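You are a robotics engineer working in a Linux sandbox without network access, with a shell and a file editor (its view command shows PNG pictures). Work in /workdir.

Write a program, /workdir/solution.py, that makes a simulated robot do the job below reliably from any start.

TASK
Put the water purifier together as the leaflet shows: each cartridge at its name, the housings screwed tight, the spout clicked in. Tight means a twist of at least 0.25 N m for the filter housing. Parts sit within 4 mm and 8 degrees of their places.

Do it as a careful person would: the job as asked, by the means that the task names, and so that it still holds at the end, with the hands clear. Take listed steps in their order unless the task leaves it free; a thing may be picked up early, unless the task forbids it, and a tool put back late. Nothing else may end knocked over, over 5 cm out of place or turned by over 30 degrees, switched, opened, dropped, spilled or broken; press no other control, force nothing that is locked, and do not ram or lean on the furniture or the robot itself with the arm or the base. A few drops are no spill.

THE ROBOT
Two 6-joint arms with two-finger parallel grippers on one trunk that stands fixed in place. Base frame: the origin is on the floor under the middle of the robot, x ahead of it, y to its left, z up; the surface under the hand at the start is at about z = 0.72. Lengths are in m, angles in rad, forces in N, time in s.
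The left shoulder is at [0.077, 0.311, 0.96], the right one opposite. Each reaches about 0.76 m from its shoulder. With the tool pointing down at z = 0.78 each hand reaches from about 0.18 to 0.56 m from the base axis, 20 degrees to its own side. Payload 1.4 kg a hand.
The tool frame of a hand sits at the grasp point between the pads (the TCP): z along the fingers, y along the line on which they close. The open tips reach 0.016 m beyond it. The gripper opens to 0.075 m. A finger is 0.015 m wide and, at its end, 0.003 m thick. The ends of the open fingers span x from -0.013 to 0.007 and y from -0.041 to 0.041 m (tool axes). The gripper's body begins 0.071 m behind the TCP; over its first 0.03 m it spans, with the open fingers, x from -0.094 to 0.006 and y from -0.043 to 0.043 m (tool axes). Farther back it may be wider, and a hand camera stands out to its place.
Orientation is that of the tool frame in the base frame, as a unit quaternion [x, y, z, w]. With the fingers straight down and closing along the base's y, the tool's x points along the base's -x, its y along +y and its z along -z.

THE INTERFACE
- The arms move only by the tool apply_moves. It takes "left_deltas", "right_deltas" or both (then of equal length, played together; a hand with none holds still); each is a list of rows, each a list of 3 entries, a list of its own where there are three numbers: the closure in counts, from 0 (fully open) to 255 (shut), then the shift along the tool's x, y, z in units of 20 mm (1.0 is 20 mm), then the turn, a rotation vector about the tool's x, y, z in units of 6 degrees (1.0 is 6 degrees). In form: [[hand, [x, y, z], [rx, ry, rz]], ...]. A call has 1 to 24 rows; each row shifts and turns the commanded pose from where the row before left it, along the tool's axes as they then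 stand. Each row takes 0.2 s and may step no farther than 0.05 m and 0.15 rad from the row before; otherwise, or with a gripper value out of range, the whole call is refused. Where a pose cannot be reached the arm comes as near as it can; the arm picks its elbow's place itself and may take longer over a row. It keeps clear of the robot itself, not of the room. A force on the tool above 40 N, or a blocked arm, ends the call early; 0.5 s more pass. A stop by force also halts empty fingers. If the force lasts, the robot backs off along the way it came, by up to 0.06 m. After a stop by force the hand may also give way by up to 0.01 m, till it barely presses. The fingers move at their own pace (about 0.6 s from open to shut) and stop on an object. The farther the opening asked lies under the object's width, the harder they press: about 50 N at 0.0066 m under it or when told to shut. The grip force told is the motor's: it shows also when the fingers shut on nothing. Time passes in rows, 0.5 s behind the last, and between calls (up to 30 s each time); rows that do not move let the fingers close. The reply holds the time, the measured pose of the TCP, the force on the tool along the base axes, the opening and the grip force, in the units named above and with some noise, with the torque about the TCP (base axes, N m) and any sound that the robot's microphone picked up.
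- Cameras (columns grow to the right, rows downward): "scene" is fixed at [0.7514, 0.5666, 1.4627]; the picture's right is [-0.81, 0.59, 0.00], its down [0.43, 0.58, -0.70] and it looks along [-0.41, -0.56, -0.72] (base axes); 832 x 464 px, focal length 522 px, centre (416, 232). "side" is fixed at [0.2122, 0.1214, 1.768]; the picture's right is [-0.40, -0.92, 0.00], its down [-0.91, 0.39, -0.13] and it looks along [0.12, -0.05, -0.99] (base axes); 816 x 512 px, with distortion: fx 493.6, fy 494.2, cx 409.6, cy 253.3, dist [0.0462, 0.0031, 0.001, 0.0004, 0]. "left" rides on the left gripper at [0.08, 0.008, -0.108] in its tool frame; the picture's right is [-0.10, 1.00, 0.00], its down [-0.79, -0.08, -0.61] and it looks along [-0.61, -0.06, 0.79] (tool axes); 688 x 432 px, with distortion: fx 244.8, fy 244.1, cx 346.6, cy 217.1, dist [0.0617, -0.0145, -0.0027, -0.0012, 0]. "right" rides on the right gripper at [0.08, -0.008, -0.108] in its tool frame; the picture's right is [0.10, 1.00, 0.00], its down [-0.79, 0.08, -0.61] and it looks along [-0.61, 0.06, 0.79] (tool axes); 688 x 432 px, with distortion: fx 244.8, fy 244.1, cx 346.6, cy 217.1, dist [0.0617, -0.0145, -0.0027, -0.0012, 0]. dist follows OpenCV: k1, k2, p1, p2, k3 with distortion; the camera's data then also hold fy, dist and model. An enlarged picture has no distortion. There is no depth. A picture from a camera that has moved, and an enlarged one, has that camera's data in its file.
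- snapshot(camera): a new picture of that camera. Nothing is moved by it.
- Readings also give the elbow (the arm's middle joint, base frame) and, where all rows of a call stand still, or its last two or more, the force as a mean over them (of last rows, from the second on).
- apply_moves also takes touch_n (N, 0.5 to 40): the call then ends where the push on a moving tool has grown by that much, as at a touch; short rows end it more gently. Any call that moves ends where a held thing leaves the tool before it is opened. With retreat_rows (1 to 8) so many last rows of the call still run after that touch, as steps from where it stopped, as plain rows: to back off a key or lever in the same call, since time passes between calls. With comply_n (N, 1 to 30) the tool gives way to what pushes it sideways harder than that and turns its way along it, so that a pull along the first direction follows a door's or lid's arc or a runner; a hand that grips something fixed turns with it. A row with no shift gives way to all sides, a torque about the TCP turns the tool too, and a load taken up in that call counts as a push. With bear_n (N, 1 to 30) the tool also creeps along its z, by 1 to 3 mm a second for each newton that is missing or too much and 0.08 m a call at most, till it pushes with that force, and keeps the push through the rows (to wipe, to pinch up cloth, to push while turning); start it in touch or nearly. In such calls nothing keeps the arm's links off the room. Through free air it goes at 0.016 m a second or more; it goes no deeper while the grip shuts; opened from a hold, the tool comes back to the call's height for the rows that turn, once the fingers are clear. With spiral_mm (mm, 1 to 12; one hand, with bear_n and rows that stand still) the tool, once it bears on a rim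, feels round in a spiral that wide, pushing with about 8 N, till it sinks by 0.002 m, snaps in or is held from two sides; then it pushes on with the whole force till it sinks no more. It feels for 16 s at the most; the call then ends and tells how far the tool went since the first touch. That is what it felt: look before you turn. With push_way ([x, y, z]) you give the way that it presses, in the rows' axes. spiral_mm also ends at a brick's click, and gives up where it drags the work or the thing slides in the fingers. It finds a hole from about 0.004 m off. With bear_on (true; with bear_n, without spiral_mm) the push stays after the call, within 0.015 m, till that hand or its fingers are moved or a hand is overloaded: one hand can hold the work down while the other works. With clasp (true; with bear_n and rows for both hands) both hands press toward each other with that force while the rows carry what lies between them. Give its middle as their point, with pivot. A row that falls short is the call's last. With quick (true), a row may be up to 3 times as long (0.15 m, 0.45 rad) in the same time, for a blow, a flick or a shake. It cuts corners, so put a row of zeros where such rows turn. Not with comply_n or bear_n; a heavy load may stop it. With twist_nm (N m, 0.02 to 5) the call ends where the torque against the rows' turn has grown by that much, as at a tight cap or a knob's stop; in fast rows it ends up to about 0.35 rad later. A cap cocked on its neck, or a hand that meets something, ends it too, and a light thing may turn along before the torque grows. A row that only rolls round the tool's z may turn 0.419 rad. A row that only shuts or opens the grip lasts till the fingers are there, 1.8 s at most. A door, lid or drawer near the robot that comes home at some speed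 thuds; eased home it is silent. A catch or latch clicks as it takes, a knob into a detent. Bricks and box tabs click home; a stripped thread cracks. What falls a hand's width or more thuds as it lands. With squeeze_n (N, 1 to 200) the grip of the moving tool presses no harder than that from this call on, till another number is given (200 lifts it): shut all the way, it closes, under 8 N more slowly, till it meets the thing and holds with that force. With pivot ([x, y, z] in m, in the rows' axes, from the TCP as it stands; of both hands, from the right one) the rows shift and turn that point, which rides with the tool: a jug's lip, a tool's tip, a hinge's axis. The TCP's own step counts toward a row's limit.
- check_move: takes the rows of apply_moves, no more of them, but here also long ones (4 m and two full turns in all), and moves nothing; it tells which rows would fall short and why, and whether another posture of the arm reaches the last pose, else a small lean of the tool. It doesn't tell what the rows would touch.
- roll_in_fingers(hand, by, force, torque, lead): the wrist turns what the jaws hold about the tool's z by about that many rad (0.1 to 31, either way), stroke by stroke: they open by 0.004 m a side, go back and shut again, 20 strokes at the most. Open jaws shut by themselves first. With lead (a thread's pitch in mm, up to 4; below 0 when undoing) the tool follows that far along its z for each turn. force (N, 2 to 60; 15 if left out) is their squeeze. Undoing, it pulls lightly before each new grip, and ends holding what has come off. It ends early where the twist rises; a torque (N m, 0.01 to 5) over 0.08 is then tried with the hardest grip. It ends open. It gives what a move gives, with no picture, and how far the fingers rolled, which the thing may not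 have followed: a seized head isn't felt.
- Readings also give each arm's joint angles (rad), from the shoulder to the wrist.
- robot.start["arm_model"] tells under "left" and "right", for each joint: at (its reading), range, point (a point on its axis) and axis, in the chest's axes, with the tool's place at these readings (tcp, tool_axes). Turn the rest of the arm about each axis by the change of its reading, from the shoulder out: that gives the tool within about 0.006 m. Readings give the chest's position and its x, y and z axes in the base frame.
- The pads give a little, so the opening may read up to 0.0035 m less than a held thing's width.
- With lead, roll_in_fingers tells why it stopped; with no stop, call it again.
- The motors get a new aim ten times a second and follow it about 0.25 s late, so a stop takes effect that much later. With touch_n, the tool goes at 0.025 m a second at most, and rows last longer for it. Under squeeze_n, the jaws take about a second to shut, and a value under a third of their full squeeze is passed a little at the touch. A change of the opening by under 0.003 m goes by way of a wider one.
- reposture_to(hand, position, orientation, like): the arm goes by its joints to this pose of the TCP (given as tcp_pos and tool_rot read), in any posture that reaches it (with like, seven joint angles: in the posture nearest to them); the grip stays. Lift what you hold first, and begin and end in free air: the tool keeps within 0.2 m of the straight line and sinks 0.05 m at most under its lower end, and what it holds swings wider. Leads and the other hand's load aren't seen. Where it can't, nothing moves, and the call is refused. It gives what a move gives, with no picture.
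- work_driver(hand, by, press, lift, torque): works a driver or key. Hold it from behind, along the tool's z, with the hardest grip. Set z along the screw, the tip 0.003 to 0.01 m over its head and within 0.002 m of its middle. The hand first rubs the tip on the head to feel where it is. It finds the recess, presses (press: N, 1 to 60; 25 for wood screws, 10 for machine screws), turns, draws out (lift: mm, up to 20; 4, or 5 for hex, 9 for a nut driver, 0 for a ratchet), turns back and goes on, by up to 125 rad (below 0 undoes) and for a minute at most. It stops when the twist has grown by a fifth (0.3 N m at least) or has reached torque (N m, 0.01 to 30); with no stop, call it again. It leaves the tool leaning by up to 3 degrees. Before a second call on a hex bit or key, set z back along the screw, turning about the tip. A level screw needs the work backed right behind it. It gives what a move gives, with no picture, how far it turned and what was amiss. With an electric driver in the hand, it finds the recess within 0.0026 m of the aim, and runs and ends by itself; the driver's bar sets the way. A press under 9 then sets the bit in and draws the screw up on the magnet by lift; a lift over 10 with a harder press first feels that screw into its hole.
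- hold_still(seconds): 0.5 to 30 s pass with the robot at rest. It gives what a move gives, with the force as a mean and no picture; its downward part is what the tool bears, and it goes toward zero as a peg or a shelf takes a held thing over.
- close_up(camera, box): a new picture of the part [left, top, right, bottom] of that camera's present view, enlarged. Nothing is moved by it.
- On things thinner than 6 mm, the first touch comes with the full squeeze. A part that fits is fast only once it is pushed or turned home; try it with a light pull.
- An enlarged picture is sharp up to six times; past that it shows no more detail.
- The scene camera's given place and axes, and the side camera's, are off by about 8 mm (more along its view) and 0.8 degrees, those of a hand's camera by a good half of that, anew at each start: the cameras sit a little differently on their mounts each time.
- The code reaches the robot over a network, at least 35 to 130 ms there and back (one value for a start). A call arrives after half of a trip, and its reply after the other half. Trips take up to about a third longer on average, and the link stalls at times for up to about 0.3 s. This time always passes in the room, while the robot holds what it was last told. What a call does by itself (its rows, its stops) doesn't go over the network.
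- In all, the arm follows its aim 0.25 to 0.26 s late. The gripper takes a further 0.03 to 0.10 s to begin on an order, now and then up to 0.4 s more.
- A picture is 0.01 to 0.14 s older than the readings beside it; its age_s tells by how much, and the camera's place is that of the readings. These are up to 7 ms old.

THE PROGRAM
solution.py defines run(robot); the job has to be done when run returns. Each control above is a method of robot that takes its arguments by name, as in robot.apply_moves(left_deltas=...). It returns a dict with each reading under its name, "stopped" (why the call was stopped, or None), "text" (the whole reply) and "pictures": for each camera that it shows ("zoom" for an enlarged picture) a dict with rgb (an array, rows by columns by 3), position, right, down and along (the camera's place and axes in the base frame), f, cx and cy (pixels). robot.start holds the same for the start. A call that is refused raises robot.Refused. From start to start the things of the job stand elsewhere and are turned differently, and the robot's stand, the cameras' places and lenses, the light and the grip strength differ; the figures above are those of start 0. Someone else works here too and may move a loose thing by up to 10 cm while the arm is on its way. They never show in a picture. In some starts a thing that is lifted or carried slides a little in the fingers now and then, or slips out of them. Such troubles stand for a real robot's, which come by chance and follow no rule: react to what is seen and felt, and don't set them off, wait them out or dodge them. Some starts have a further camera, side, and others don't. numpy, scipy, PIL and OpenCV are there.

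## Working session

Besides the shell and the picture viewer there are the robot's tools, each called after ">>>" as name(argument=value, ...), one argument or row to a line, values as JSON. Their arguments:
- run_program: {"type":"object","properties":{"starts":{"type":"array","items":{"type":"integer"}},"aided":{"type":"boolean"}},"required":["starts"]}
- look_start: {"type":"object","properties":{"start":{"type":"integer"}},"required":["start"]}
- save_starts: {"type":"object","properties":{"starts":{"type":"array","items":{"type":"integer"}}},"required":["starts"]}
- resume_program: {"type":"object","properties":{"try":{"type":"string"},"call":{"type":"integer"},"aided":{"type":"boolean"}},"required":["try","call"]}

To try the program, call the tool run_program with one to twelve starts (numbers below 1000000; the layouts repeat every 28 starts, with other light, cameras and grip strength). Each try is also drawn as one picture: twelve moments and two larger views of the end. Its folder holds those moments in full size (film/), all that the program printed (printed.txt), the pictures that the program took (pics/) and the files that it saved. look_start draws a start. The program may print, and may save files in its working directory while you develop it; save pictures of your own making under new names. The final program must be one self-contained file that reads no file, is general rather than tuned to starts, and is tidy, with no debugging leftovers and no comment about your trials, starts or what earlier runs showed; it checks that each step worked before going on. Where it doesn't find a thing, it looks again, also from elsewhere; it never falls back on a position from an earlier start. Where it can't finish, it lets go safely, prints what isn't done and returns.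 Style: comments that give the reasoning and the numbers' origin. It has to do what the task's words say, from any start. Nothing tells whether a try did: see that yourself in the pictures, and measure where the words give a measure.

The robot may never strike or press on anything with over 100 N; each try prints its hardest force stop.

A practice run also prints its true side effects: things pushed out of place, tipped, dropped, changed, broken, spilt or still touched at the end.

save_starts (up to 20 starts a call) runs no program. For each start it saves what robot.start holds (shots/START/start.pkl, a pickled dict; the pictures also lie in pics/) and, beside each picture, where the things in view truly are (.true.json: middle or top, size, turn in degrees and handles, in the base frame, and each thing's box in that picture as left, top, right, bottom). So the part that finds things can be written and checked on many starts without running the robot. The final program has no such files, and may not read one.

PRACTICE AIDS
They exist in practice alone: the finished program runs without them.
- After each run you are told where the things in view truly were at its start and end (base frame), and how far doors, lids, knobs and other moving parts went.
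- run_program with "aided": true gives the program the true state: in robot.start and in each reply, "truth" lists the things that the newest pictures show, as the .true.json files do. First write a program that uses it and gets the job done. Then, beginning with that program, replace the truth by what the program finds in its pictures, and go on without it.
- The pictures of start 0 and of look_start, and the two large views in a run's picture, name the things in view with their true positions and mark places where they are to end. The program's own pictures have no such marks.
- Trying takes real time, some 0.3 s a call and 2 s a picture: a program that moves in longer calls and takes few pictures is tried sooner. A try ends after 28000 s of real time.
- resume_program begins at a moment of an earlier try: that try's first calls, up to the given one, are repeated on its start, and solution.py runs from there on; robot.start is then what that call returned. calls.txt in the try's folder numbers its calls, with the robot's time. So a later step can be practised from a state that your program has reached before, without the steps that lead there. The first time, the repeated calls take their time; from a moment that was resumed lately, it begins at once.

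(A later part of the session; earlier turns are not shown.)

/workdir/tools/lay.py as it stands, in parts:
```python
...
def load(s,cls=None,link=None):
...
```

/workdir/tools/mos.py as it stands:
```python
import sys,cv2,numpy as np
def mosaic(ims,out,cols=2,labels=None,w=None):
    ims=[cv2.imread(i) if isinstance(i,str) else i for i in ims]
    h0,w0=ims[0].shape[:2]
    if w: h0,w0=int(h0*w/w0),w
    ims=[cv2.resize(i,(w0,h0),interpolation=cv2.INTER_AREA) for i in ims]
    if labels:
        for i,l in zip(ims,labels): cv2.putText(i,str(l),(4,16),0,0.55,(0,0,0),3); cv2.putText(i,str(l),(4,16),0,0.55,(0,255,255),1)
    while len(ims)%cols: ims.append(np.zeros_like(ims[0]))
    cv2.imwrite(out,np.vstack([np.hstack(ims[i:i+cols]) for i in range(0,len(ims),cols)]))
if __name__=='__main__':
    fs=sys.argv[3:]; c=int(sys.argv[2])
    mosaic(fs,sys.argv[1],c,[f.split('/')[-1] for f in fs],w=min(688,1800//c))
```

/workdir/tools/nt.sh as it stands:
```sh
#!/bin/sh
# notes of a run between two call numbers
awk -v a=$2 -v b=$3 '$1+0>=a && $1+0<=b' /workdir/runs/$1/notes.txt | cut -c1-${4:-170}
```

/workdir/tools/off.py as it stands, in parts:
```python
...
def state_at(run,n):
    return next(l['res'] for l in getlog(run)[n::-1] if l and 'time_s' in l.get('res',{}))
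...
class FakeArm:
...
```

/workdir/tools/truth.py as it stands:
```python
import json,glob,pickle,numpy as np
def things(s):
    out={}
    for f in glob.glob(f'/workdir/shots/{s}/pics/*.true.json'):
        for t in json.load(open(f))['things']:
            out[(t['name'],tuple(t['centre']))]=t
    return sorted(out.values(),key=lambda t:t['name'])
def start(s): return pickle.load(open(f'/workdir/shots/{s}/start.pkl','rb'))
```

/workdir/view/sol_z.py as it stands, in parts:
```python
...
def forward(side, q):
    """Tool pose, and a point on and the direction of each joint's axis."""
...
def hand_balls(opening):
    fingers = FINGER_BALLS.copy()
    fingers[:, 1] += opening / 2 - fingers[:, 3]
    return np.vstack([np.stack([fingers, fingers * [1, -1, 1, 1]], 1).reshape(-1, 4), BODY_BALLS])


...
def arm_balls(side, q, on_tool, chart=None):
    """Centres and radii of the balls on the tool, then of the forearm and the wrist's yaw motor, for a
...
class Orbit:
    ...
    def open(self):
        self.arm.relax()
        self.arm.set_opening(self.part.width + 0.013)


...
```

View /workdir/view/a.png

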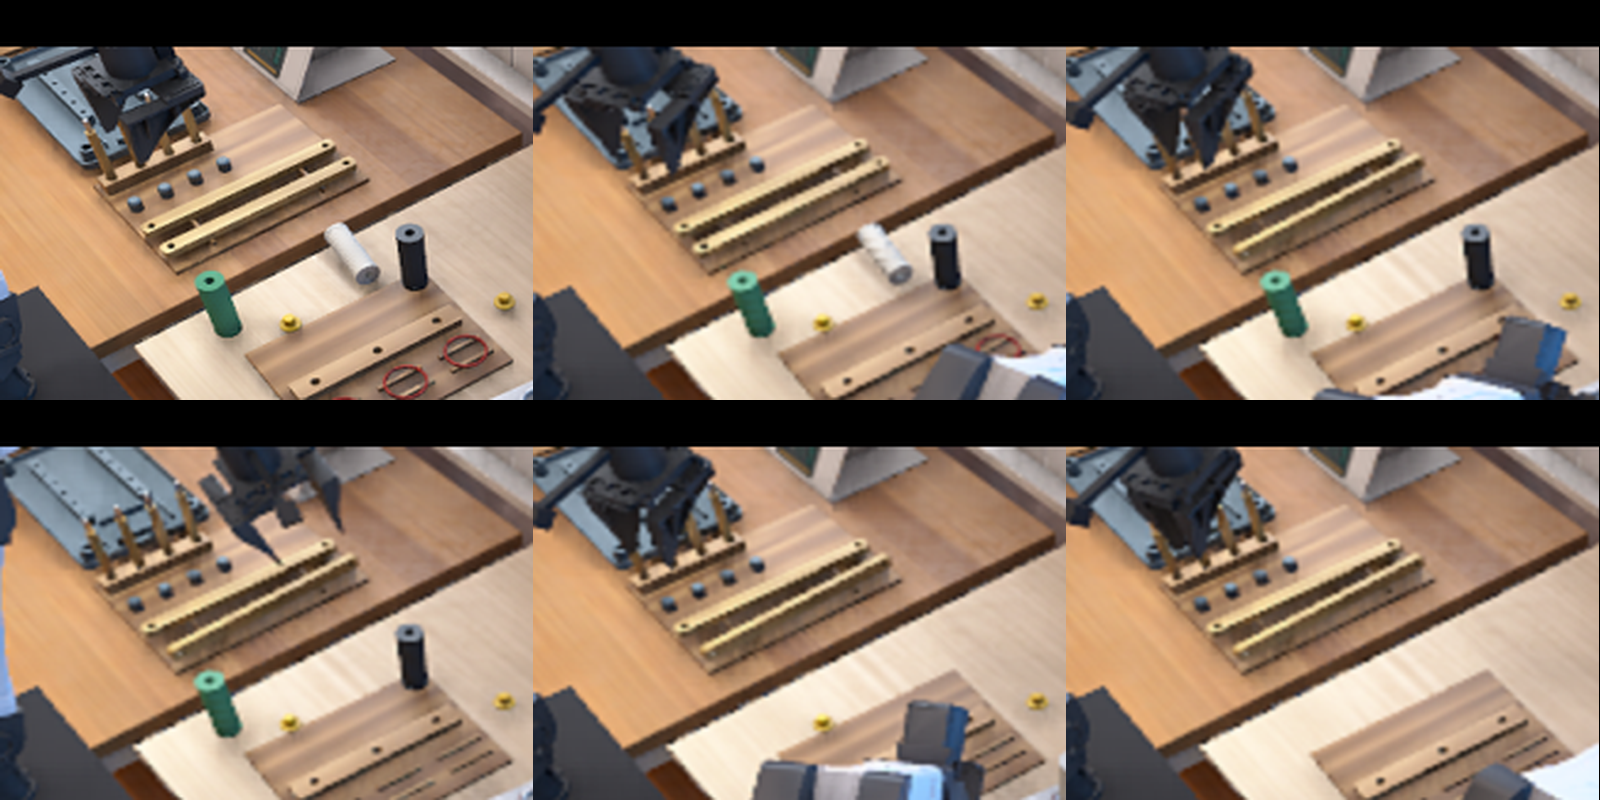

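```bash
cd /workdir; export OMP_NUM_THREADS=1; cat tools/off.py | head -40; cat tools/mock.py; ls shots | head -50; python3 - <<'E'
import json,glob,collections
for d in sorted(glob.glob('/workdir/shots/*'),key=lambda s:int(s.split('/')[-1])):
    th={}
    for f in glob.glob(d+'/pics/*.true.json'):
        j=json.load(open(f))
        for t in (j if isinstance(j,list) else j.get('things',[])):
            n=t.get('name')
            if not any(k in n for k in ('seal ring','end plug','cartridge','filter housing','spout','purifier base')) or 'board' in n:
                th[n]=[round(v,2) for v in (t.get('middle') or t.get('top'))]
    print(d.split('/')[-1],th)
E
```

```text
import sys,glob,pickle,os,numpy as np,cv2,types,importlib.util
sys.path.insert(0,'/workdir/tools')
from mos import mosaic
from truth import things
_src=''.join(open(f).read() for f in sorted(glob.glob('/workdir/src/*.py')))+open('/workdir/tools/harness.py').read()
_f='/workdir/view/sol_%s.py'%os.path.basename(sys.argv[0]).replace('.py','').replace('-','x'); open(_f,'w').write(_src); exec(compile(_src,_f,'exec'),globals())
def getlog(run): return pickle.load(open(f'/workdir/runs/{run}/log.pkl','rb'))
def state_at(run,n):
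    return next(l['res'] for l in getlog(run)[n::-1] if l and 'time_s' in l.get('res',{}))
def offline(run,name):
    r=types.SimpleNamespace(start=None,log=[]); J=restore(f'/workdir/runs/{run}/ck_{name}.pkl',r)
    n=int([l for l in open(f'/workdir/runs/{run}/notes.txt') if 'CHECKPOINT '+name+' ' in l][0].split()[0]); J.link.readings=state_at(run,n); return J
def zooms(run):
    "call number -> picture dict"
    L=getlog(run); E=[l for l in L if l and l['name']=='close_up' and 'res' in l]
    fs=sorted(glob.glob(f'/workdir/runs/{run}/pics/*_zoom.png'),key=lambda f:int(f.split('/')[-1].split('_')[0]))[-len(E):]
    return {e['n']:(e,f) for e,f in zip(E,fs)}
class FakeArm:
    def __init__(s,st,h): s.side=SIDE[h]; s.name=h; s.link=s; s.readings=st
    reading=Arm.reading; q=Arm.q; opening=Arm.opening
def oldview(run,n,J=None,_c={}):
    if run not in _c: _c[run]=zooms(run),getlog(run)
    e,f=_c[run][0][n]; c=dict(e['res']['pictures']['zoom']); c['rgb']=cv2.imread(f)[...,::-1].copy()
    st=next(l['res'] for l in _c[run][1][n::-1] if l and 'time_s' in l.get('res',{}))
    v=View(FakeArm(st,e['args']['camera']),c); v.hide_hand(inverse(J.chart.on_hand(v) if J else v.mount),.0015 if J else .007); return v
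def draw(v,items,sc=1):
    im=cv2.resize(v.rgb[...,::-1].copy(),None,fx=sc,fy=sc,interpolation=cv2.INTER_CUBIC).copy()
    for shape,at,*bl in items:
        own,px,ac,st=v.outline(shape,at,bl[0] if bl else ())
        if len(px)==0: continue
        off,ok=v.find_edges(px,ac,st,2); ok&=abs(off)<1.2
        for p,k in zip((px+.5)*sc-.5,ok): cv2.circle(im,tuple((p*8).round().astype(int).tolist()),8,(0,255,0) if k else (255,0,255),-1,cv2.LINE_AA,3)
    return im
def crop(v,items,at,r,size=400):
    u=v.pixels(at); k=r*v.f/at[2]; sc=int(np.clip(round(size/2/k),1,6)); im=draw(v,items,sc)
    return cv2.resize(cv2.getRectSubPix(im,(int(2*k*sc),)*2,tuple(map(float,(u+.5)*sc))),(size,size),interpolation=cv2.INTER_AREA)
exec(open('/workdir/tools/lay.py').read())
import traceback
VERB='-v' in sys.argv
_n=note
LOGS=[]
def note(*a,**k):
    t=' '.join(map(_fmt,a)); LOGS.append(t)
    if VERB: print(t)
class MLink(Link):
    def __init__(s):
        st=dict(pickle.load(open('/workdir/shots/0/start.pkl','rb'))); super().__init__(types.SimpleNamespace(start=st,log=[])); s.rows=0; s.calls=0; s.turned=0; s.pics=0; s.J=None; s.low=(1,'')
    def put(s,arm,q):
        s.readings[arm.name+'_joint angles']=np.insert(q,2,0); s.readings[arm.name+'_tcp_pos']=forward(arm.side,q)[0][:3,3]
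    def call(s,name,**k): s.calls+=1
    def play(s,aims,**o):
        n=max(map(len,aims.values())); s.rows+=n; s.calls+=1+(n-1)//24; s.readings['time_s']=s.rows*.2+s.calls*.7+s.pics*.5
        for arm,own in aims.items():
            q=q0=arm.q; arm.rows(own)
            for a in own:
                lag=(FRICTION_LAG+arm.load_lag(q))*(1.5 if o.get('quick') else 1); q=np.clip(q,a-lag,a+lag)
            arm.aim=own[-1]; s.put(arm,q)
            if arm.closure==255 and s.J.tightening: s.turned-=difference(forward(arm.side,q)[0],forward(arm.side,q0)[0])[2]
            s.readings[arm.name+'_torque']=[0,0,.6 if s.turned>19 and arm.closure==255 else .1]
            s.readings[arm.name+'_opening']=s.width-.001 if arm.closure==255 else .075*(1-arm.closure/255)
class V:
    def forget(s): pass
class MJob(Job):
    tightening=False
    def survey(s):
        s.bare=s.bare0
        for a in s.arms: s.link.put(a,s.chart.joints(a.side,lookout(a.side,*PARKED))); a.aim=a.q
    def picture(s,arm,points=None): s.link.pics+=1; return V()
    def look(s,arm,points,things,widely=False): s.link.pics+=1; return things
    def observe_held(s,v,p): return True
    def find_base(s,v): return True
    def click_in(s,arm): s.link.heard+='snap'
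    def see_heading(s,part): return s.yaw_on_base(part)
    def draw_spout(s,arm,part): s.lift(arm,part,LIFT)
    def inspect(s,arm,part): s.link.pics+=1; return True
    def close_on(s,arm,part,sq): s.link.width=part.width; return super().close_on(arm,part,sq)
    def find_at(s,part,seat,arm=None): s.link.pics+=1; part.mark=resting(part.shape,s.base.mark.pose@seat,.001)
    def tighten(s,seat): s.link.turned=0; s.tightening=True; super().tighten(seat); s.tightening=False
for s in [int(a) for a in sys.argv[1:] if a[0]!='-'] or LAYS:
    L=MLink(); J=load(s,MJob,L); L.J=J; J.bare0=J.bare; J.bare=None; t0=time.process_time(); LOGS.clear()
    try: J.work()
    except Exception: traceback.print_exc()
    print(s,'cpu %.0f time %.0f rows %d calls %d pics %d'%(time.process_time()-t0,L.readings['time_s'],L.rows,L.calls,L.pics),flush=True)
    if not VERB:
        for t in LOGS:
            if t.startswith(('PLAN spout','TROUBLE','PORCH')): print('   ',t)
        P=[t.split() for t in LOGS if t.startswith('PLAN')]; print('    plans',len(P),'max cost',sorted((float(next(w for w in p if w[0].isdigit())),p[1]) for p in P)[-3:],'brush',[p[-1] for p in P if p[-1]!='0'],'orbits',[t.split()[-1] for t in LOGS if t.startswith('ORBIT')])
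0
1
10
11
12
13
14
15
16
17
18
19
2
20
21
22
23
24
25
26
27
28
29
3
30
31
32
33
34
35
36
37
38
39
4
40
41
5
6
7
8
9Traceback (most recent call last):
  File "<stdin>", line 9, in <module>
TypeError: 'NoneType' object is not iterable
```

```bash
cd /workdir; cat src/84_survey.py
```

```text
# ---------------------------------------------------------------- surveying the table

TOUR = np.array([(50, 0.33, -45), (0, 0.22, 0), (-5, 0.4, -65), (-40, 0.27, 0), (-35, 0.42, 70)])
LOOKOUTS = list(itertools.product(range(-60, 61, 15), (0.2, 0.27, 0.34, 0.41), range(-80, 81, 20)))


class Survey(Hands):
    """Finds the base and the parts by looking from above with both hands."""

    def tour(self):
        """Pictures from six lookouts of each hand; every tour takes somewhat different ones."""
        stops = list(TOUR + np.array([8, -0.015, 12]) * (0, 1, -1)[self.tours % 3])
        views = []
        # The hands go opposite ways round, so that they never meet in the middle.
        for pair in zip(stops + [PARKED], stops[::-1] + [PARKED]):
            aims = {}
            for arm, stop in zip(self.arms, pair):
                # At the outset a hand may be low, with nothing known of what stands near it.
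                path = [] if self.tours or views else [arm.q - [0, 0.17, 0, -0.1, 0, 0]]
                arm.ask_opening(FULL_OPENING)
                aims[arm] = arm.lead(path + [backward(arm.side, lookout(arm.side, *stop))], 0.04)
            self.link.play({arm: own + own[-1:] * 2 for arm, own in aims.items()})
            views += [self.picture(arm) for arm in self.arms]
        self.tours += 1
        return views

    def peer(self, points, earlier=()):
        """An enlarged picture of some points, from the lookout that is nearest and most unlike the earlier views."""
        middle = points.mean(0)
        sights = [unit(middle - self.chart.camera(view)[:3, 3]) for view in earlier]
        choices = []
        for arm in self.arms:
            lens, tools = self.lenses[arm], np.array([lookout(arm.side, *stop) for stop in LOOKOUTS])
            cameras = tools @ self.chart.on_hand(lens)
            local = carry(inverse(cameras), points)
            # The fingers fill the lower half of the picture.
            outside = np.maximum(abs(lens.pixels(local) / lens.size - [0.5, 0.26]) - [0.33, 0.2], 0).sum(2).mean(1)
            sight = middle - cameras[:, :3, 3]
            unlike = np.min([np.full(len(tools), 0.7)] + [np.linalg.norm(unit(sight) - old, axis=1) for old in sights], 0)
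            costs = np.linalg.norm(sight, axis=1) - 0.3 * unlike + 3 * outside
            costs[leeway(self.chart.joints(arm.side, tools)) < 0.1] = np.inf
            choices.append((costs.min(), arm, tools[costs.argmin()]))
        _, arm, tool = min(choices, key=lambda choice: choice[0])
        self.make_room(arm)
        self.travel(arm, tool)
        return self.picture(arm, widened(points, 0.03))

    def find_fingers(self, views):
        """The fingers show where each camera sits on its hand; in the mean of a tour only they are sharp."""
        found = {}
        for arm in self.arms:
            own = [view for view in views if view.arm is arm]
            mean, shape, given = copy.copy(own[0]), Fingers(own[0].opening), inverse(own[0].mount)
            mean.rgb = np.uint8(np.exp(sum(LOG[view.rgb] for view in own) / len(own)) - 11.5)
            # A camera is off most along its view, and at a wrong distance only one finger can be matched.
            starts = [mean.slide(shape, shifted(given, unit(given[:3, 3]) * depth), 0.015, (), 24)
                      for depth in np.linspace(-0.02, 0.02, 9)]
            sighting = mean.fit(shape, max(starts, key=lambda start: start[1])[0], spread_of(0.005, 0.008), (), (6, 4, 3, 2, 2))
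            if sighting is None or sighting.support < 0.8:
                return False
            found[arm.side] = (own[0], sighting)
        self.chart.fingers = found
        for view in views:
            view.hide_hand(found[view.arm.side][1].pose, 0.0015)
        return True

    def trace_base(self, views):
        """Sightings of a base whose necks are covered, near where it was."""
        fitted = sorted((part for part in self.parts if part.seat is not None and not part.holder), key=lambda part: part.colour)
        if not fitted:
            return []
        tried = []
        for at in Votes(views, [self.chart.camera(view) for view in views]).base_places(self.base.mark.pose, fitted):
            found = [(view, self.sight_mark(view, self.base, resting(BASE, at, 0.008))) for view in views]
            found = [(view, sighting) for view, sighting in found if sighting and sighting.support > 0.75]
            tried.append((sum(sighting.count for _, sighting in found), found))
        count, found = max(tried, key=lambda one: one[0])
        return found if count > 30 + 10 * len(views) else []

    def find_base(self, views):
        """Look for the base where it was, and else everywhere. Returns whether it was seen."""
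        seen = self.base.mark and sum(self.observe(view, self.base) for view in views) > len(views) // 4
        if not seen:
            found = self.trace_base(views) or [(view, search_base(view, self.chart.camera(view))) for view in views]
            found = [(view, sighting, self.chart.camera(view) @ sighting.pose) for view, sighting in found if sighting]
            if not found:
                return False
            # A view of one end alone can get the base the wrong way round; the fullest one decides.
            best = max(found, key=lambda one: one[1].count)[2]
            self.base.mark = resting(BASE, best, 1)
            for view, sighting, at in found:
                if at[:3, 0] @ best[:3, 0] > 0.9 and length((at - best)[:3, 3]) < 0.12:
                    self.chart.add(view, self.base.mark, sighting)
        self.chart.solve(3)
        return True

    def plainest(self, views, part, at, most):
        """The views that show a part at this pose largest, with a weight and the screens of each."""
        found = []
        for view in views:
            local = inverse(self.chart.camera(view)) @ at
            points = carry(local, part.shape.balls()[:, :3])
            found.append((view.shows(view.pixels(points)).mean() ** 2 * view.f / max(points[:, 2].mean(), 0.05), view, local))
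        found.sort(key=lambda one: -one[0])
        return [(weight, view, self.screens(view, part, local)) for weight, view, local in found[:most] if weight > 300]

    def agreement(self, shown, part, at):
        """How well the part's outline meets edges in these views, from -1 to 1."""
        scores = [weight * view.slide(part.shape, inverse(self.chart.camera(view)) @ at, 0.012, screens)[1]
                  for weight, view, screens in shown]
        return sum(scores) / (sum(weight for weight, *_ in shown) + 200)

    def vacant(self, part, at):
        balls = moved_balls(at, part.shape.balls())
        blocks = self.fixtures + [one for other, where in self.known(part) for one in other.shape.blocks(where)]
        # A ring is too thin to overlap another by much.
        twin = any(other.shape is part.shape and length((where - at)[:2, 3]) < 0.015 for other, where in self.known(part))
        return not twin and gaps(balls[:, :3], balls[:, 3], blocks).min() > -0.012

    def lies_on_base(self, part, at):
        """Whether a long part at this pose has tipped over and has its higher end over the base."""
        end = carry(inverse(self.base.mark.pose) @ at, Z * part.shape.height * (at[2, 2] > 0))
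        return abs(at[2, 2]) < 0.7 and end[2] > BASE.top + 0.01 and (abs(end[:2]) < [BASE.half_length, BASE.half_width]).all()

    def examine(self, views, part, poses):
        """Of these poses, the one that the views bear out best: the share of its outline that was
        found, a landmark for it, and the sightings."""
        shown = self.plainest(views, part, poses[0], 5)
        # A fit finds few of the chrome arch's edges, so the rough agreement tells the spout's heading better.
        tried, most = [], 1 if part is self.spout else 4
        unlike = 0.1 if part.shape is RING else 0.5
        for at in sorted(poses, key=lambda at: -self.agreement(shown[:5 - most // 2], part, at) - stands(at)):
            if len(tried) < most and all(length(difference(at, mark.pose)[:3]) > unlike for _, mark, _ in tried):
                mark = resting(part.shape, at, 0.006)
                fits = [(weight, view, self.sight_mark(view, part, mark)) for weight, view, _ in shown]
                share = sum(weight * fit.support for weight, _, fit in fits if fit) / (sum(one[0] for one in shown) + 1)
                tried.append((share, mark, [(view, fit) for _, view, fit in fits if fit]))
        note("examine", part.name, [(one[0], len(one[2]), round(math.degrees(math.acos(min(1, one[1].pose[2, 2])))), round(math.degrees(heading(one[1].pose[:3, 0])))) for one in tried], len(shown), carry(poses[0], part.shape.middle), poses[0][:3, 2])
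        # Most parts stand, so it takes clear evidence to believe that one has tipped over.
        return max(tried, key=lambda one: one[0] + 0.08 * stands(one[1].pose))

    def homed(self, view, part, at):
        """Colour may misplace a part by 0.03 m and a lying one by 25 degrees. Of such poses on the
        table, the one whose outline this view shows best."""
        camera, middle = self.chart.camera(view), carry(at, part.shape.middle)
        screens = self.screens(view, part, inverse(camera) @ at)
        turned = about_axis(middle, at, np.linspace(-0.48, 0.48, 13)) if abs(at[2, 2]) < 0.9 else [at]
        slid, _ = max((view.slide(part.shape, inverse(camera) @ one, 0.03, screens, 16) for one in turned), key=lambda one: one[1])
        sight = carry(camera @ slid, part.shape.middle) - camera[:3, 3]
        return shifted(camera @ slid, sight * ((middle - camera[:3, 3])[2] / sight[2] - 1))

    def confirm(self, views, part, places):
        """Check a place by its edges, with closer looks while there is doubt."""
        at, close = places[0][1], []
        poses = part.rivals(at)
        poses += [other for _, other in places[1:4] if length((other - at)[:3, 3]) < 0.1 and abs(other[2, 2] - at[2, 2]) > 0.5]
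        while True:
            share, mark, fits = self.examine(views + close, part, poses)
            # From afar other things pass for the chrome spout, and a standing plug for a tipped one.
            tricky = part is self.spout or part.shape is PLUG and not stands(mark.pose)
            enough = len(close) == 2 or len(fits) > 2 - len(close) and (close or not tricky)
            if enough and share > (0.75, part.shape.plain - 0.1, 0.55)[len(close)]:
                part.mark = mark
                for view, fit in fits:
                    self.chart.add(view, mark, fit)
                return
            if len(close) == 2 or close and not any(view in close for view, _ in fits) and share < 0.3:
                return
            points = np.vstack([corners(part.shape, rival) for rival in part.rivals(mark.pose)[::4]])
            close.append(self.peer(points, close + [view for view, _ in fits[:2]]))
            if part is not self.spout:
                poses += part.rivals(self.homed(close[-1], part, mark.pose))

    def locate(self, views, votes, alike):
        """Find parts of one kind: colour says where they may be, edges confirm it."""
        kind = alike[0]
        places = votes.candidates(kind.shape, kind.colour, kind.stances(24), 120)
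        if kind in self.cartridges + self.housings:
            # With one end fallen onto the base, which is 0.03 m high, it lies at a slant of about 18 degrees.
            places += [place for place in votes.candidates(kind.shape, kind.colour, kind.stances(24, [72]), 12)
                       if self.lies_on_base(kind, place[1])]
        places = [(score, at) for score, at in sorted(places, key=lambda place: -place[0]) if score > 0.18 and self.vacant(kind, at)]
        # The white cartridge's sides may take on the wood's colour, so weak places get their chance too.
        places = [(score + self.agreement(self.plainest(views, kind, at, 3), kind, at), at)
                  for score, at in places[:40] if score > (0.35 if kind.colour == "white" else 0.5) * places[0][0]]
        places.sort(key=lambda place: -place[0])
        for _ in range(len(alike) + 3):
            part = next((part for part in alike if not part.mark), None)
            places = [place for place in places if part and place[0] > 0.6 and self.vacant(part, place[1])]
            if not places:
                break
            note("candidate", part.name, [place[0] for place in places[:4]])
            self.confirm(views, part, places)
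            places = places[1:]
        self.chart.solve(2)

    def missing(self):
        return [part for part in self.parts if self.where(part) is None]

    def take_stock(self, views):
        """Find the leaflet, the parts that are missing and the bare table in these views."""
        # Each kind that is found improves the calibration for the fainter ones after it.
        for colours in (("red", "green", "black", "blue"), ("yellow", "white", "chrome")):
            votes = Votes(views, [self.chart.camera(view) for view in views])
            facing = [upright(0, 0, TABLE, yaw) for yaw in np.radians(np.arange(-120, -59, 3))]
            [(score, at)] = votes.candidates(LEAFLET, "ink", facing, 1)
            note("leaflet", score, at[:3, 3], heading(at[:3, 0]))
            self.fixtures = LEAFLET.blocks(at) if score > 0.5 else self.fixtures
            for colour in colours:
                alike = [part for part in self.missing() if part.colour == colour]
                if alike:
                    self.locate(views, votes, alike)
        self.bare = votes.bare_table()

    def survey(self):
        """Find the base and all that lies about; with something missing, look again from elsewhere."""
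        views = []
        for attempt in range(3):
            for arm in self.arms:
                if self.tours:
                    self.park(arm)
            fresh = self.tour()
            views += fresh
            if not attempt:
                for part in self.parts:
                    part.mark = None
            if (self.chart.fingers or self.find_fingers(views)) and self.find_base(fresh):
                self.take_stock(views)
                if not self.missing():
                    break
        for view in views:
            view.forget()
        if not self.base.mark:
            raise Trouble("the base is not to be seen")
```

```bash
cd /workdir; export OMP_NUM_THREADS=1; cat tools/truth.py; cat tools/lay.py | head -40; python3 - <<'E'
exec(open('/workdir/tools/off.py').read())
for n in (165,170):
    st=state_at('042_start152',n); a=FakeArm(st,'left')
    c,r=arm_balls(1,a.q,hand_balls(0.05))
    print(np.round(forward(1,a.q)[0],2))
    for p,k in zip(c,r):
        if p[1]+k>0.43: print(np.round(p,3),k,'bottom',round(p[2]-k,3),'ymax',round(p[1]+k,3))
import json
for s in list(range(28)):
    th={}
    for f in glob.glob(f'/workdir/shots/{s}/pics/*.true.json')+glob.glob(f'/workdir/shots/{s}/*.true.json'):
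        j=json.load(open(f))
        for t in (j if isinstance(j,list) else j.get('things',[])):
            n=t.get('name')
            if not any(k in n for k in ('seal ring','end plug','cartridge','filter housing','spout','purifier base')) or 'board' in n:
                p=next(v for k,v in t.items() if isinstance(v,list) and len(v)==3)
                th[n]=[round(v,2) for v in p]
    print(s,th)
E
```

```text
import json,glob,pickle,numpy as np
def things(s):
    out={}
    for f in glob.glob(f'/workdir/shots/{s}/pics/*.true.json'):
        for t in json.load(open(f))['things']:
            out[(t['name'],tuple(t['centre']))]=t
    return sorted(out.values(),key=lambda t:t['name'])
def start(s): return pickle.load(open(f'/workdir/shots/{s}/start.pkl','rb'))
exec(open('/workdir/tools/off.py').read())
import time
def load(s,cls=None,link=None):
    "a job that has surveyed cached layout s; what the replay got wrong is taken from the truth"
    c=pickle.load(open(f'/workdir/view/lay_{s}.pkl','rb')); st=dict(pickle.load(open('/workdir/shots/0/start.pkl','rb')))
    J=(cls or Planner)(link or Link(types.SimpleNamespace(start=st,log=[]))); T=things(s%28)
    J.base.mark=resting(BASE,c['base'],.001); J.fixtures=c['fixtures']; J.bare=c['bare']; J.chart.errors=c['errors']
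    b=[t for t in T if 'base' in t['name']][0]; G=c['base']@inverse(upright(*b['centre'][:2],TABLE,np.radians(b['yaw'])))
    used=[]
    for rnd in (0,1):
      for p,at in zip(J.parts,c['parts']):
        if p.mark: continue
        own=[t for t in T if p.name in t['name'] and 'board' not in t['name'] and t not in used]
        if rnd==0:
            if at is None or p is J.spout: continue
            m=carry(inverse(G)@at,p.shape.middle); t=min(own,key=lambda t:length(m-t['centre']))
            if length(m-t['centre'])<.015 and abs(np.degrees(np.arccos(min(1,at[2,2])))-t['tilt'])<10: p.mark=resting(p.shape,at,.002); used.append(t)
        else:
            t=own[0]; used.append(t); yaw=np.radians(t['yaw']); cc=np.array(t['centre'])
            if p is J.spout: at=shifted(STORED_SPOUT.stance(0,yaw,0),(cc+about_z(yaw)@Y*.0235)*[1,1,0])
            elif t['tilt']<10: at=upright(cc[0],cc[1],t['foot_top_z'][0])
            else: at=shifted(p.shape.stance(np.radians(min(p.tilts,key=lambda a:abs(a-t['tilt']))),yaw,TABLE),cc*[1,1,0])
            p.mark=resting(p.shape,G@at,.002)
    return J
LAYS=[0,1,30,3,4,5,6,35,8,9,38,11,40,13]
[[-0.27 -0.95  0.15  0.53]
 [-0.84  0.16 -0.52  0.37]
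 [ 0.47 -0.26 -0.84  0.74]
 [ 0.    0.    0.    1.  ]]
[0.49 0.43 0.76] 0.016 bottom 0.742 ymax 0.451
[0.56 0.42 0.78] 0.016 bottom 0.762 ymax 0.439
[0.51 0.47 0.76] 0.022 bottom 0.735 ymax 0.489
[0.57 0.46 0.77] 0.022 bottom 0.752 ymax 0.479
[0.54 0.43 0.81] 0.026 bottom 0.789 ymax 0.458
[0.55 0.47 0.79] 0.026 bottom 0.765 ymax 0.501
[0.55 0.46 0.82] 0.034 bottom 0.79 ymax 0.497
[0.5  0.44 0.8 ] 0.026 bottom 0.778 ymax 0.465
[0.51 0.48 0.78] 0.026 bottom 0.753 ymax 0.508
[0.49 0.47 0.81] 0.034 bottom 0.774 ymax 0.508
[0.52 0.5  0.86] 0.038 bottom 0.823 ymax 0.534
[0.52 0.5  0.94] 0.04 bottom 0.895 ymax 0.539
[0.48 0.48 0.96] 0.04 bottom 0.916 ymax 0.521
[0.44 0.46 0.98] 0.04 bottom 0.937 ymax 0.503
[0.39 0.44 1.  ] 0.04 bottom 0.957 ymax 0.484
[0.35 0.43 1.02] 0.04 bottom 0.978 ymax 0.466
[0.57 0.52 0.86] 0.04 bottom 0.816 ymax 0.561
[[-0.27 -0.95  0.16  0.53]
 [-0.83  0.15 -0.53  0.37]
 [ 0.48 -0.28 -0.83  0.74]
 [ 0.    0.    0.    1.  ]]
[0.5  0.43 0.76] 0.016 bottom 0.742 ymax 0.451
[0.57 0.42 0.78] 0.016 bottom 0.763 ymax 0.44
[0.51 0.47 0.76] 0.022 bottom 0.734 ymax 0.49
[0.57 0.46 0.77] 0.022 bottom 0.752 ymax 0.48
[0.54 0.43 0.82] 0.026 bottom 0.79 ymax 0.459
[0.56 0.48 0.79] 0.026 bottom 0.765 ymax 0.503
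[0.55 0.47 0.82] 0.034 bottom 0.791 ymax 0.499
[0.5  0.44 0.8 ] 0.026 bottom 0.778 ymax 0.466
[0.51 0.48 0.78] 0.026 bottom 0.753 ymax 0.509
[0.49 0.47 0.81] 0.034 bottom 0.773 ymax 0.509
[0.52 0.5  0.86] 0.038 bottom 0.823 ymax 0.537
[0.52 0.5  0.94] 0.04 bottom 0.895 ymax 0.541
[0.48 0.48 0.95] 0.04 bottom 0.915 ymax 0.523
[0.44 0.46 0.98] 0.04 bottom 0.936 ymax 0.504
[0.39 0.45 1.  ] 0.04 bottom 0.957 ymax 0.486
[0.35 0.43 1.02] 0.04 bottom 0.977 ymax 0.467
[0.57 0.52 0.86] 0.04 bottom 0.816 ymax 0.564
0 {'housing board': [0.42, -0.3, 0.74], 'side rail': [0.44, 0.61, 0.74]}
1 {'side rail': [0.39, 0.56, 0.74]}
2 {'post cap': [0.35, 0.63, 0.74], 'corner post': [0.35, 0.69, 0.79]}
3 {'housing board': [0.47, -0.32, 0.74], 'side rail': [0.49, 0.61, 0.74]}
4 {'corner post': [0.3, 0.65, 0.79], 'post cap': [0.3, 0.58, 0.74]}
5 {'post cap': [0.35, 0.73, 0.74], 'corner post': [0.35, 0.8, 0.79]}
6 {'cartridge board': [0.47, 0.34, 0.73], 'housing board': [0.48, -0.28, 0.74]}
7 {'cartridge board': [0.38, 0.22, 0.73], 'housing board': [0.39, -0.39, 0.74]}
8 {'cartridge board': [0.41, 0.37, 0.73], 'housing board': [0.45, -0.28, 0.74]}
9 {'cartridge board': [0.44, 0.22, 0.73], 'housing board': [0.5, -0.39, 0.74]}
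10 {'housing board': [0.38, -0.28, 0.74], 'tea packet': [0.43, -0.54, 0.73]}
11 {'housing board': [0.37, -0.45, 0.74], 'cartridge board': [0.36, 0.15, 0.73]}
12 {'post cap': [0.35, 0.63, 0.74], 'corner post': [0.35, 0.69, 0.79]}
13 {'cartridge board': [0.37, 0.26, 0.73], 'housing board': [0.35, -0.38, 0.74]}
14 {'cartridge board': [0.46, 0.21, 0.73], 'housing board': [0.55, -0.43, 0.74]}
15 {'side rail': [0.49, 0.61, 0.74]}
16 {'cartridge board': [0.42, 0.22, 0.73], 'housing board': [0.4, -0.42, 0.74]}
17 {'cartridge board': [0.47, 0.21, 0.73], 'side rail': [0.49, 0.51, 0.74]}
18 {'housing board': [0.34, -0.4, 0.74], 'cartridge board': [0.38, 0.22, 0.73]}
19 {'post cap': [0.41, 0.78, 0.74], 'corner post': [0.41, 0.84, 0.79]}
20 {'post cap': [0.41, 0.78, 0.74], 'side rail': [0.54, 0.66, 0.74]}
21 {'cartridge board': [0.38, 0.32, 0.73], 'side rail': [0.39, 0.61, 0.74]}
22 {'cartridge board': [0.38, 0.15, 0.73], 'housing board': [0.4, -0.49, 0.74]}
23 {'cartridge board': [0.4, 0.23, 0.73], 'housing board': [0.41, -0.35, 0.74]}
24 {'post cap': [0.35, 0.63, 0.74], 'corner post': [0.35, 0.69, 0.79]}
25 {'cartridge board': [0.53, 0.22, 0.73], 'housing board': [0.47, -0.41, 0.74]}
26 {'housing board': [0.48, -0.25, 0.74], 'side rail': [0.49, 0.61, 0.74]}
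27 {'housing board': [0.44, -0.41, 0.74], 'cartridge board': [0.42, 0.22, 0.73]}
```

```bash
cd /workdir; export OMP_NUM_THREADS=1; grep -n -A22 "class Leaflet" src/20_shapes.py; python3 - <<'E'
import pickle,glob,numpy as np
for f in sorted(glob.glob('/workdir/view/lay_*.pkl'),key=lambda f:int(f.split('_')[-1][:-4])%28):
    c=pickle.load(open(f,'rb')); s=int(f.split('_')[-1][:-4])
    ys=[p[1,3] for p in c['parts'] if p is not None]
    print(s%28,np.round(c['fixtures'][0][0][:2,3],3) if c['fixtures'] else None,'base',np.round(c['base'][:2,3],2),'parts y',round(min(ys),2),round(max(ys),2))
E
grep -n "fixtures" src/*.py; grep -n "relax()" src/*.py; sh tools/nt.sh 042_start152 204 222 160
```

```text
317:class Leaflet:
318-    """An A3 sheet that leans back on a stand; origin in the middle of its lower edge, y to the back."""
319-
320-    sheet, radius = pose(about_x(-0.468)), 0.2
321-
322-    def blocks(self, at):
323-        """The sheet, and the table behind it, where its white would pass for a cartridge."""
324-        return [block(at @ self.sheet @ pose(at=Y * 0.04), 0.21, 0.04, -0.02, 0.302, 0.004),
325-                block(at @ pose(at=Y * 0.19), 0.2, 0.15, 0, 0.06, 0.004)]
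326-
327-    def probes(self):
328-        """The drawings of its two rows of panels; its blank lower strip and the table beside it."""
329-        drawings = [[x + dx, 0, z] for x in (-0.152, -0.051, 0.051, 0.152) for dx in (-0.025, 0, 0.025)
330-                    for z in (0.055, 0.08, 0.19)]
331-        blank = [[x, 0, z] for x in (-0.235, 0.235) for z in (0.03, 0.055, 0.08)] + [
332-            [x, 0, z] for x in (-0.03, 0.07, 0.13, 0.17) for z in (0.022, 0.115)]
333-        return carry(self.sheet, drawings), np.vstack([carry(self.sheet, blank), line([-0.2, -0.02, 0], [0.2, -0.02, 0], Z, 0.04)[0]])
334-
335-
336-class Fingers:
337-    """Both fingers in the tool frame; y counts outwards from a finger's pad."""
338-
339-    outer = np.array([[0.006, 0.002, 0.0145], [0.006, 0.007, -0.0123], [0.0061, 0.0224, -0.0488]])
0 [0.656 0.088] base [ 0.34 -0.06] parts y -0.35 0.44
1 [ 0.64  -0.088] base [ 0.32 -0.12] parts y -0.49 0.4
2 [ 0.728 -0.014] base [0.39 0.01] parts y -0.4 0.36
2 [ 0.724 -0.014] base [0.39 0.01] parts y -0.47 0.46
3 [ 0.719 -0.006] base [0.46 0.  ] parts y -0.36 0.46
4 [ 0.672 -0.194] base [ 0.43 -0.13] parts y -0.54 0.29
5 [0.688 0.094] base [0.4  0.04] parts y -0.36 0.46
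6 [0.664 0.104] base [0.46 0.07] parts y -0.33 0.51
7 [ 0.596 -0.016] base [ 0.41 -0.05] parts y -0.44 0.38
7 [ 0.592 -0.02 ] base [ 0.4  -0.06] parts y -0.44 0.38
8 [0.66  0.112] base [0.4  0.09] parts y -0.32 0.53
9 [0.696 0.022] base [ 0.47 -0.08] parts y -0.47 0.37
10 [ 0.616 -0.058] base [0.37 0.07] parts y -0.32 0.5
10 [ 0.616 -0.042] base [0.37 0.07] parts y -0.32 0.5
11 [ 0.568 -0.098] base [ 0.4  -0.14] parts y -0.49 0.32
12 [ 0.716 -0.152] base [ 0.5  -0.12] parts y -0.44 0.4
src/80_eyes.py:19:        self.fixtures, self.vacated, self.bare, self.tours = [], [], None, 0
src/82_hands.py:21:        blocks = self.fixtures + [one for part, at in self.known(*but) if part.holder is not arm
src/84_survey.py:117:        blocks = self.fixtures + [one for other, where in self.known(part) for one in other.shape.blocks(where)]
src/84_survey.py:210:            self.fixtures = LEAFLET.blocks(at) if score > 0.5 else self.fixtures
src/86_plan.py:90:        blocks = self.fixtures + TRUNK + [one for part, at in self.known() if not part.holder
src/87_carry.py:110:            arm.relax()
src/87_carry.py:168:        arm.relax()
src/88_fit.py:73:        arm.relax()
src/88_fit.py:138:        arm.relax()
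src/88_fit.py:152:        arm.relax()
src/89_turn.py:43:        self.arm.relax()
src/89z_spout.py:52:        arm.relax()
src/89z_spout.py:157:            arm.relax()
src/89z_spout.py:238:        arm.relax()
src/90_job.py:44:                arm.relax()
204 PLAN sediment cartridge 0.5725 right 30 True [ 0.532 -0.025  0.751] 0 1 0
204 travel right 1 1 1 [ 0.377 -0.085  0.839]
207 observe sediment cartridge (0.89 275)
207   surprise 0.8 shift [-2.4 -0.  -0.4]
211 settle [0.8 1.  0.8] -> [-0.738  0.8    0.797] [-0.054 -0.053  0.17 ] 2
212 gripped sediment cartridge 0.0345 22.6
213 travel right 1 2 1 [ 0.527 -0.025  0.863]
216 observe base (0.73 226)
216   surprise 3 shift [-1.3  0.7  0.7]
217 held sediment cartridge (0.93 220 12 [ 1.1 13.4 -1.7 11.3 -0.3 18.5])
217 TROUBLE the sediment cartridge has slipped in the fingers
217 wall 406 robot 340
217 ===== fit the sediment cartridge at neck 1 313.7
218 PLAN sediment cartridge 1.309 right 30 False [ 0.404 -0.068  0.72 ] 99 1 0
218 travel right 1 2 2 [ 0.4   -0.07   0.855]
221 held sediment cartridge (0.95 225 0.4 [-1.3 -3.9  2.1 -0.6 -0.1 -0.1])Traceback (most recent call last):
  File "<stdin>", line 5, in <module>
ValueError: min() iterable argument is empty
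```

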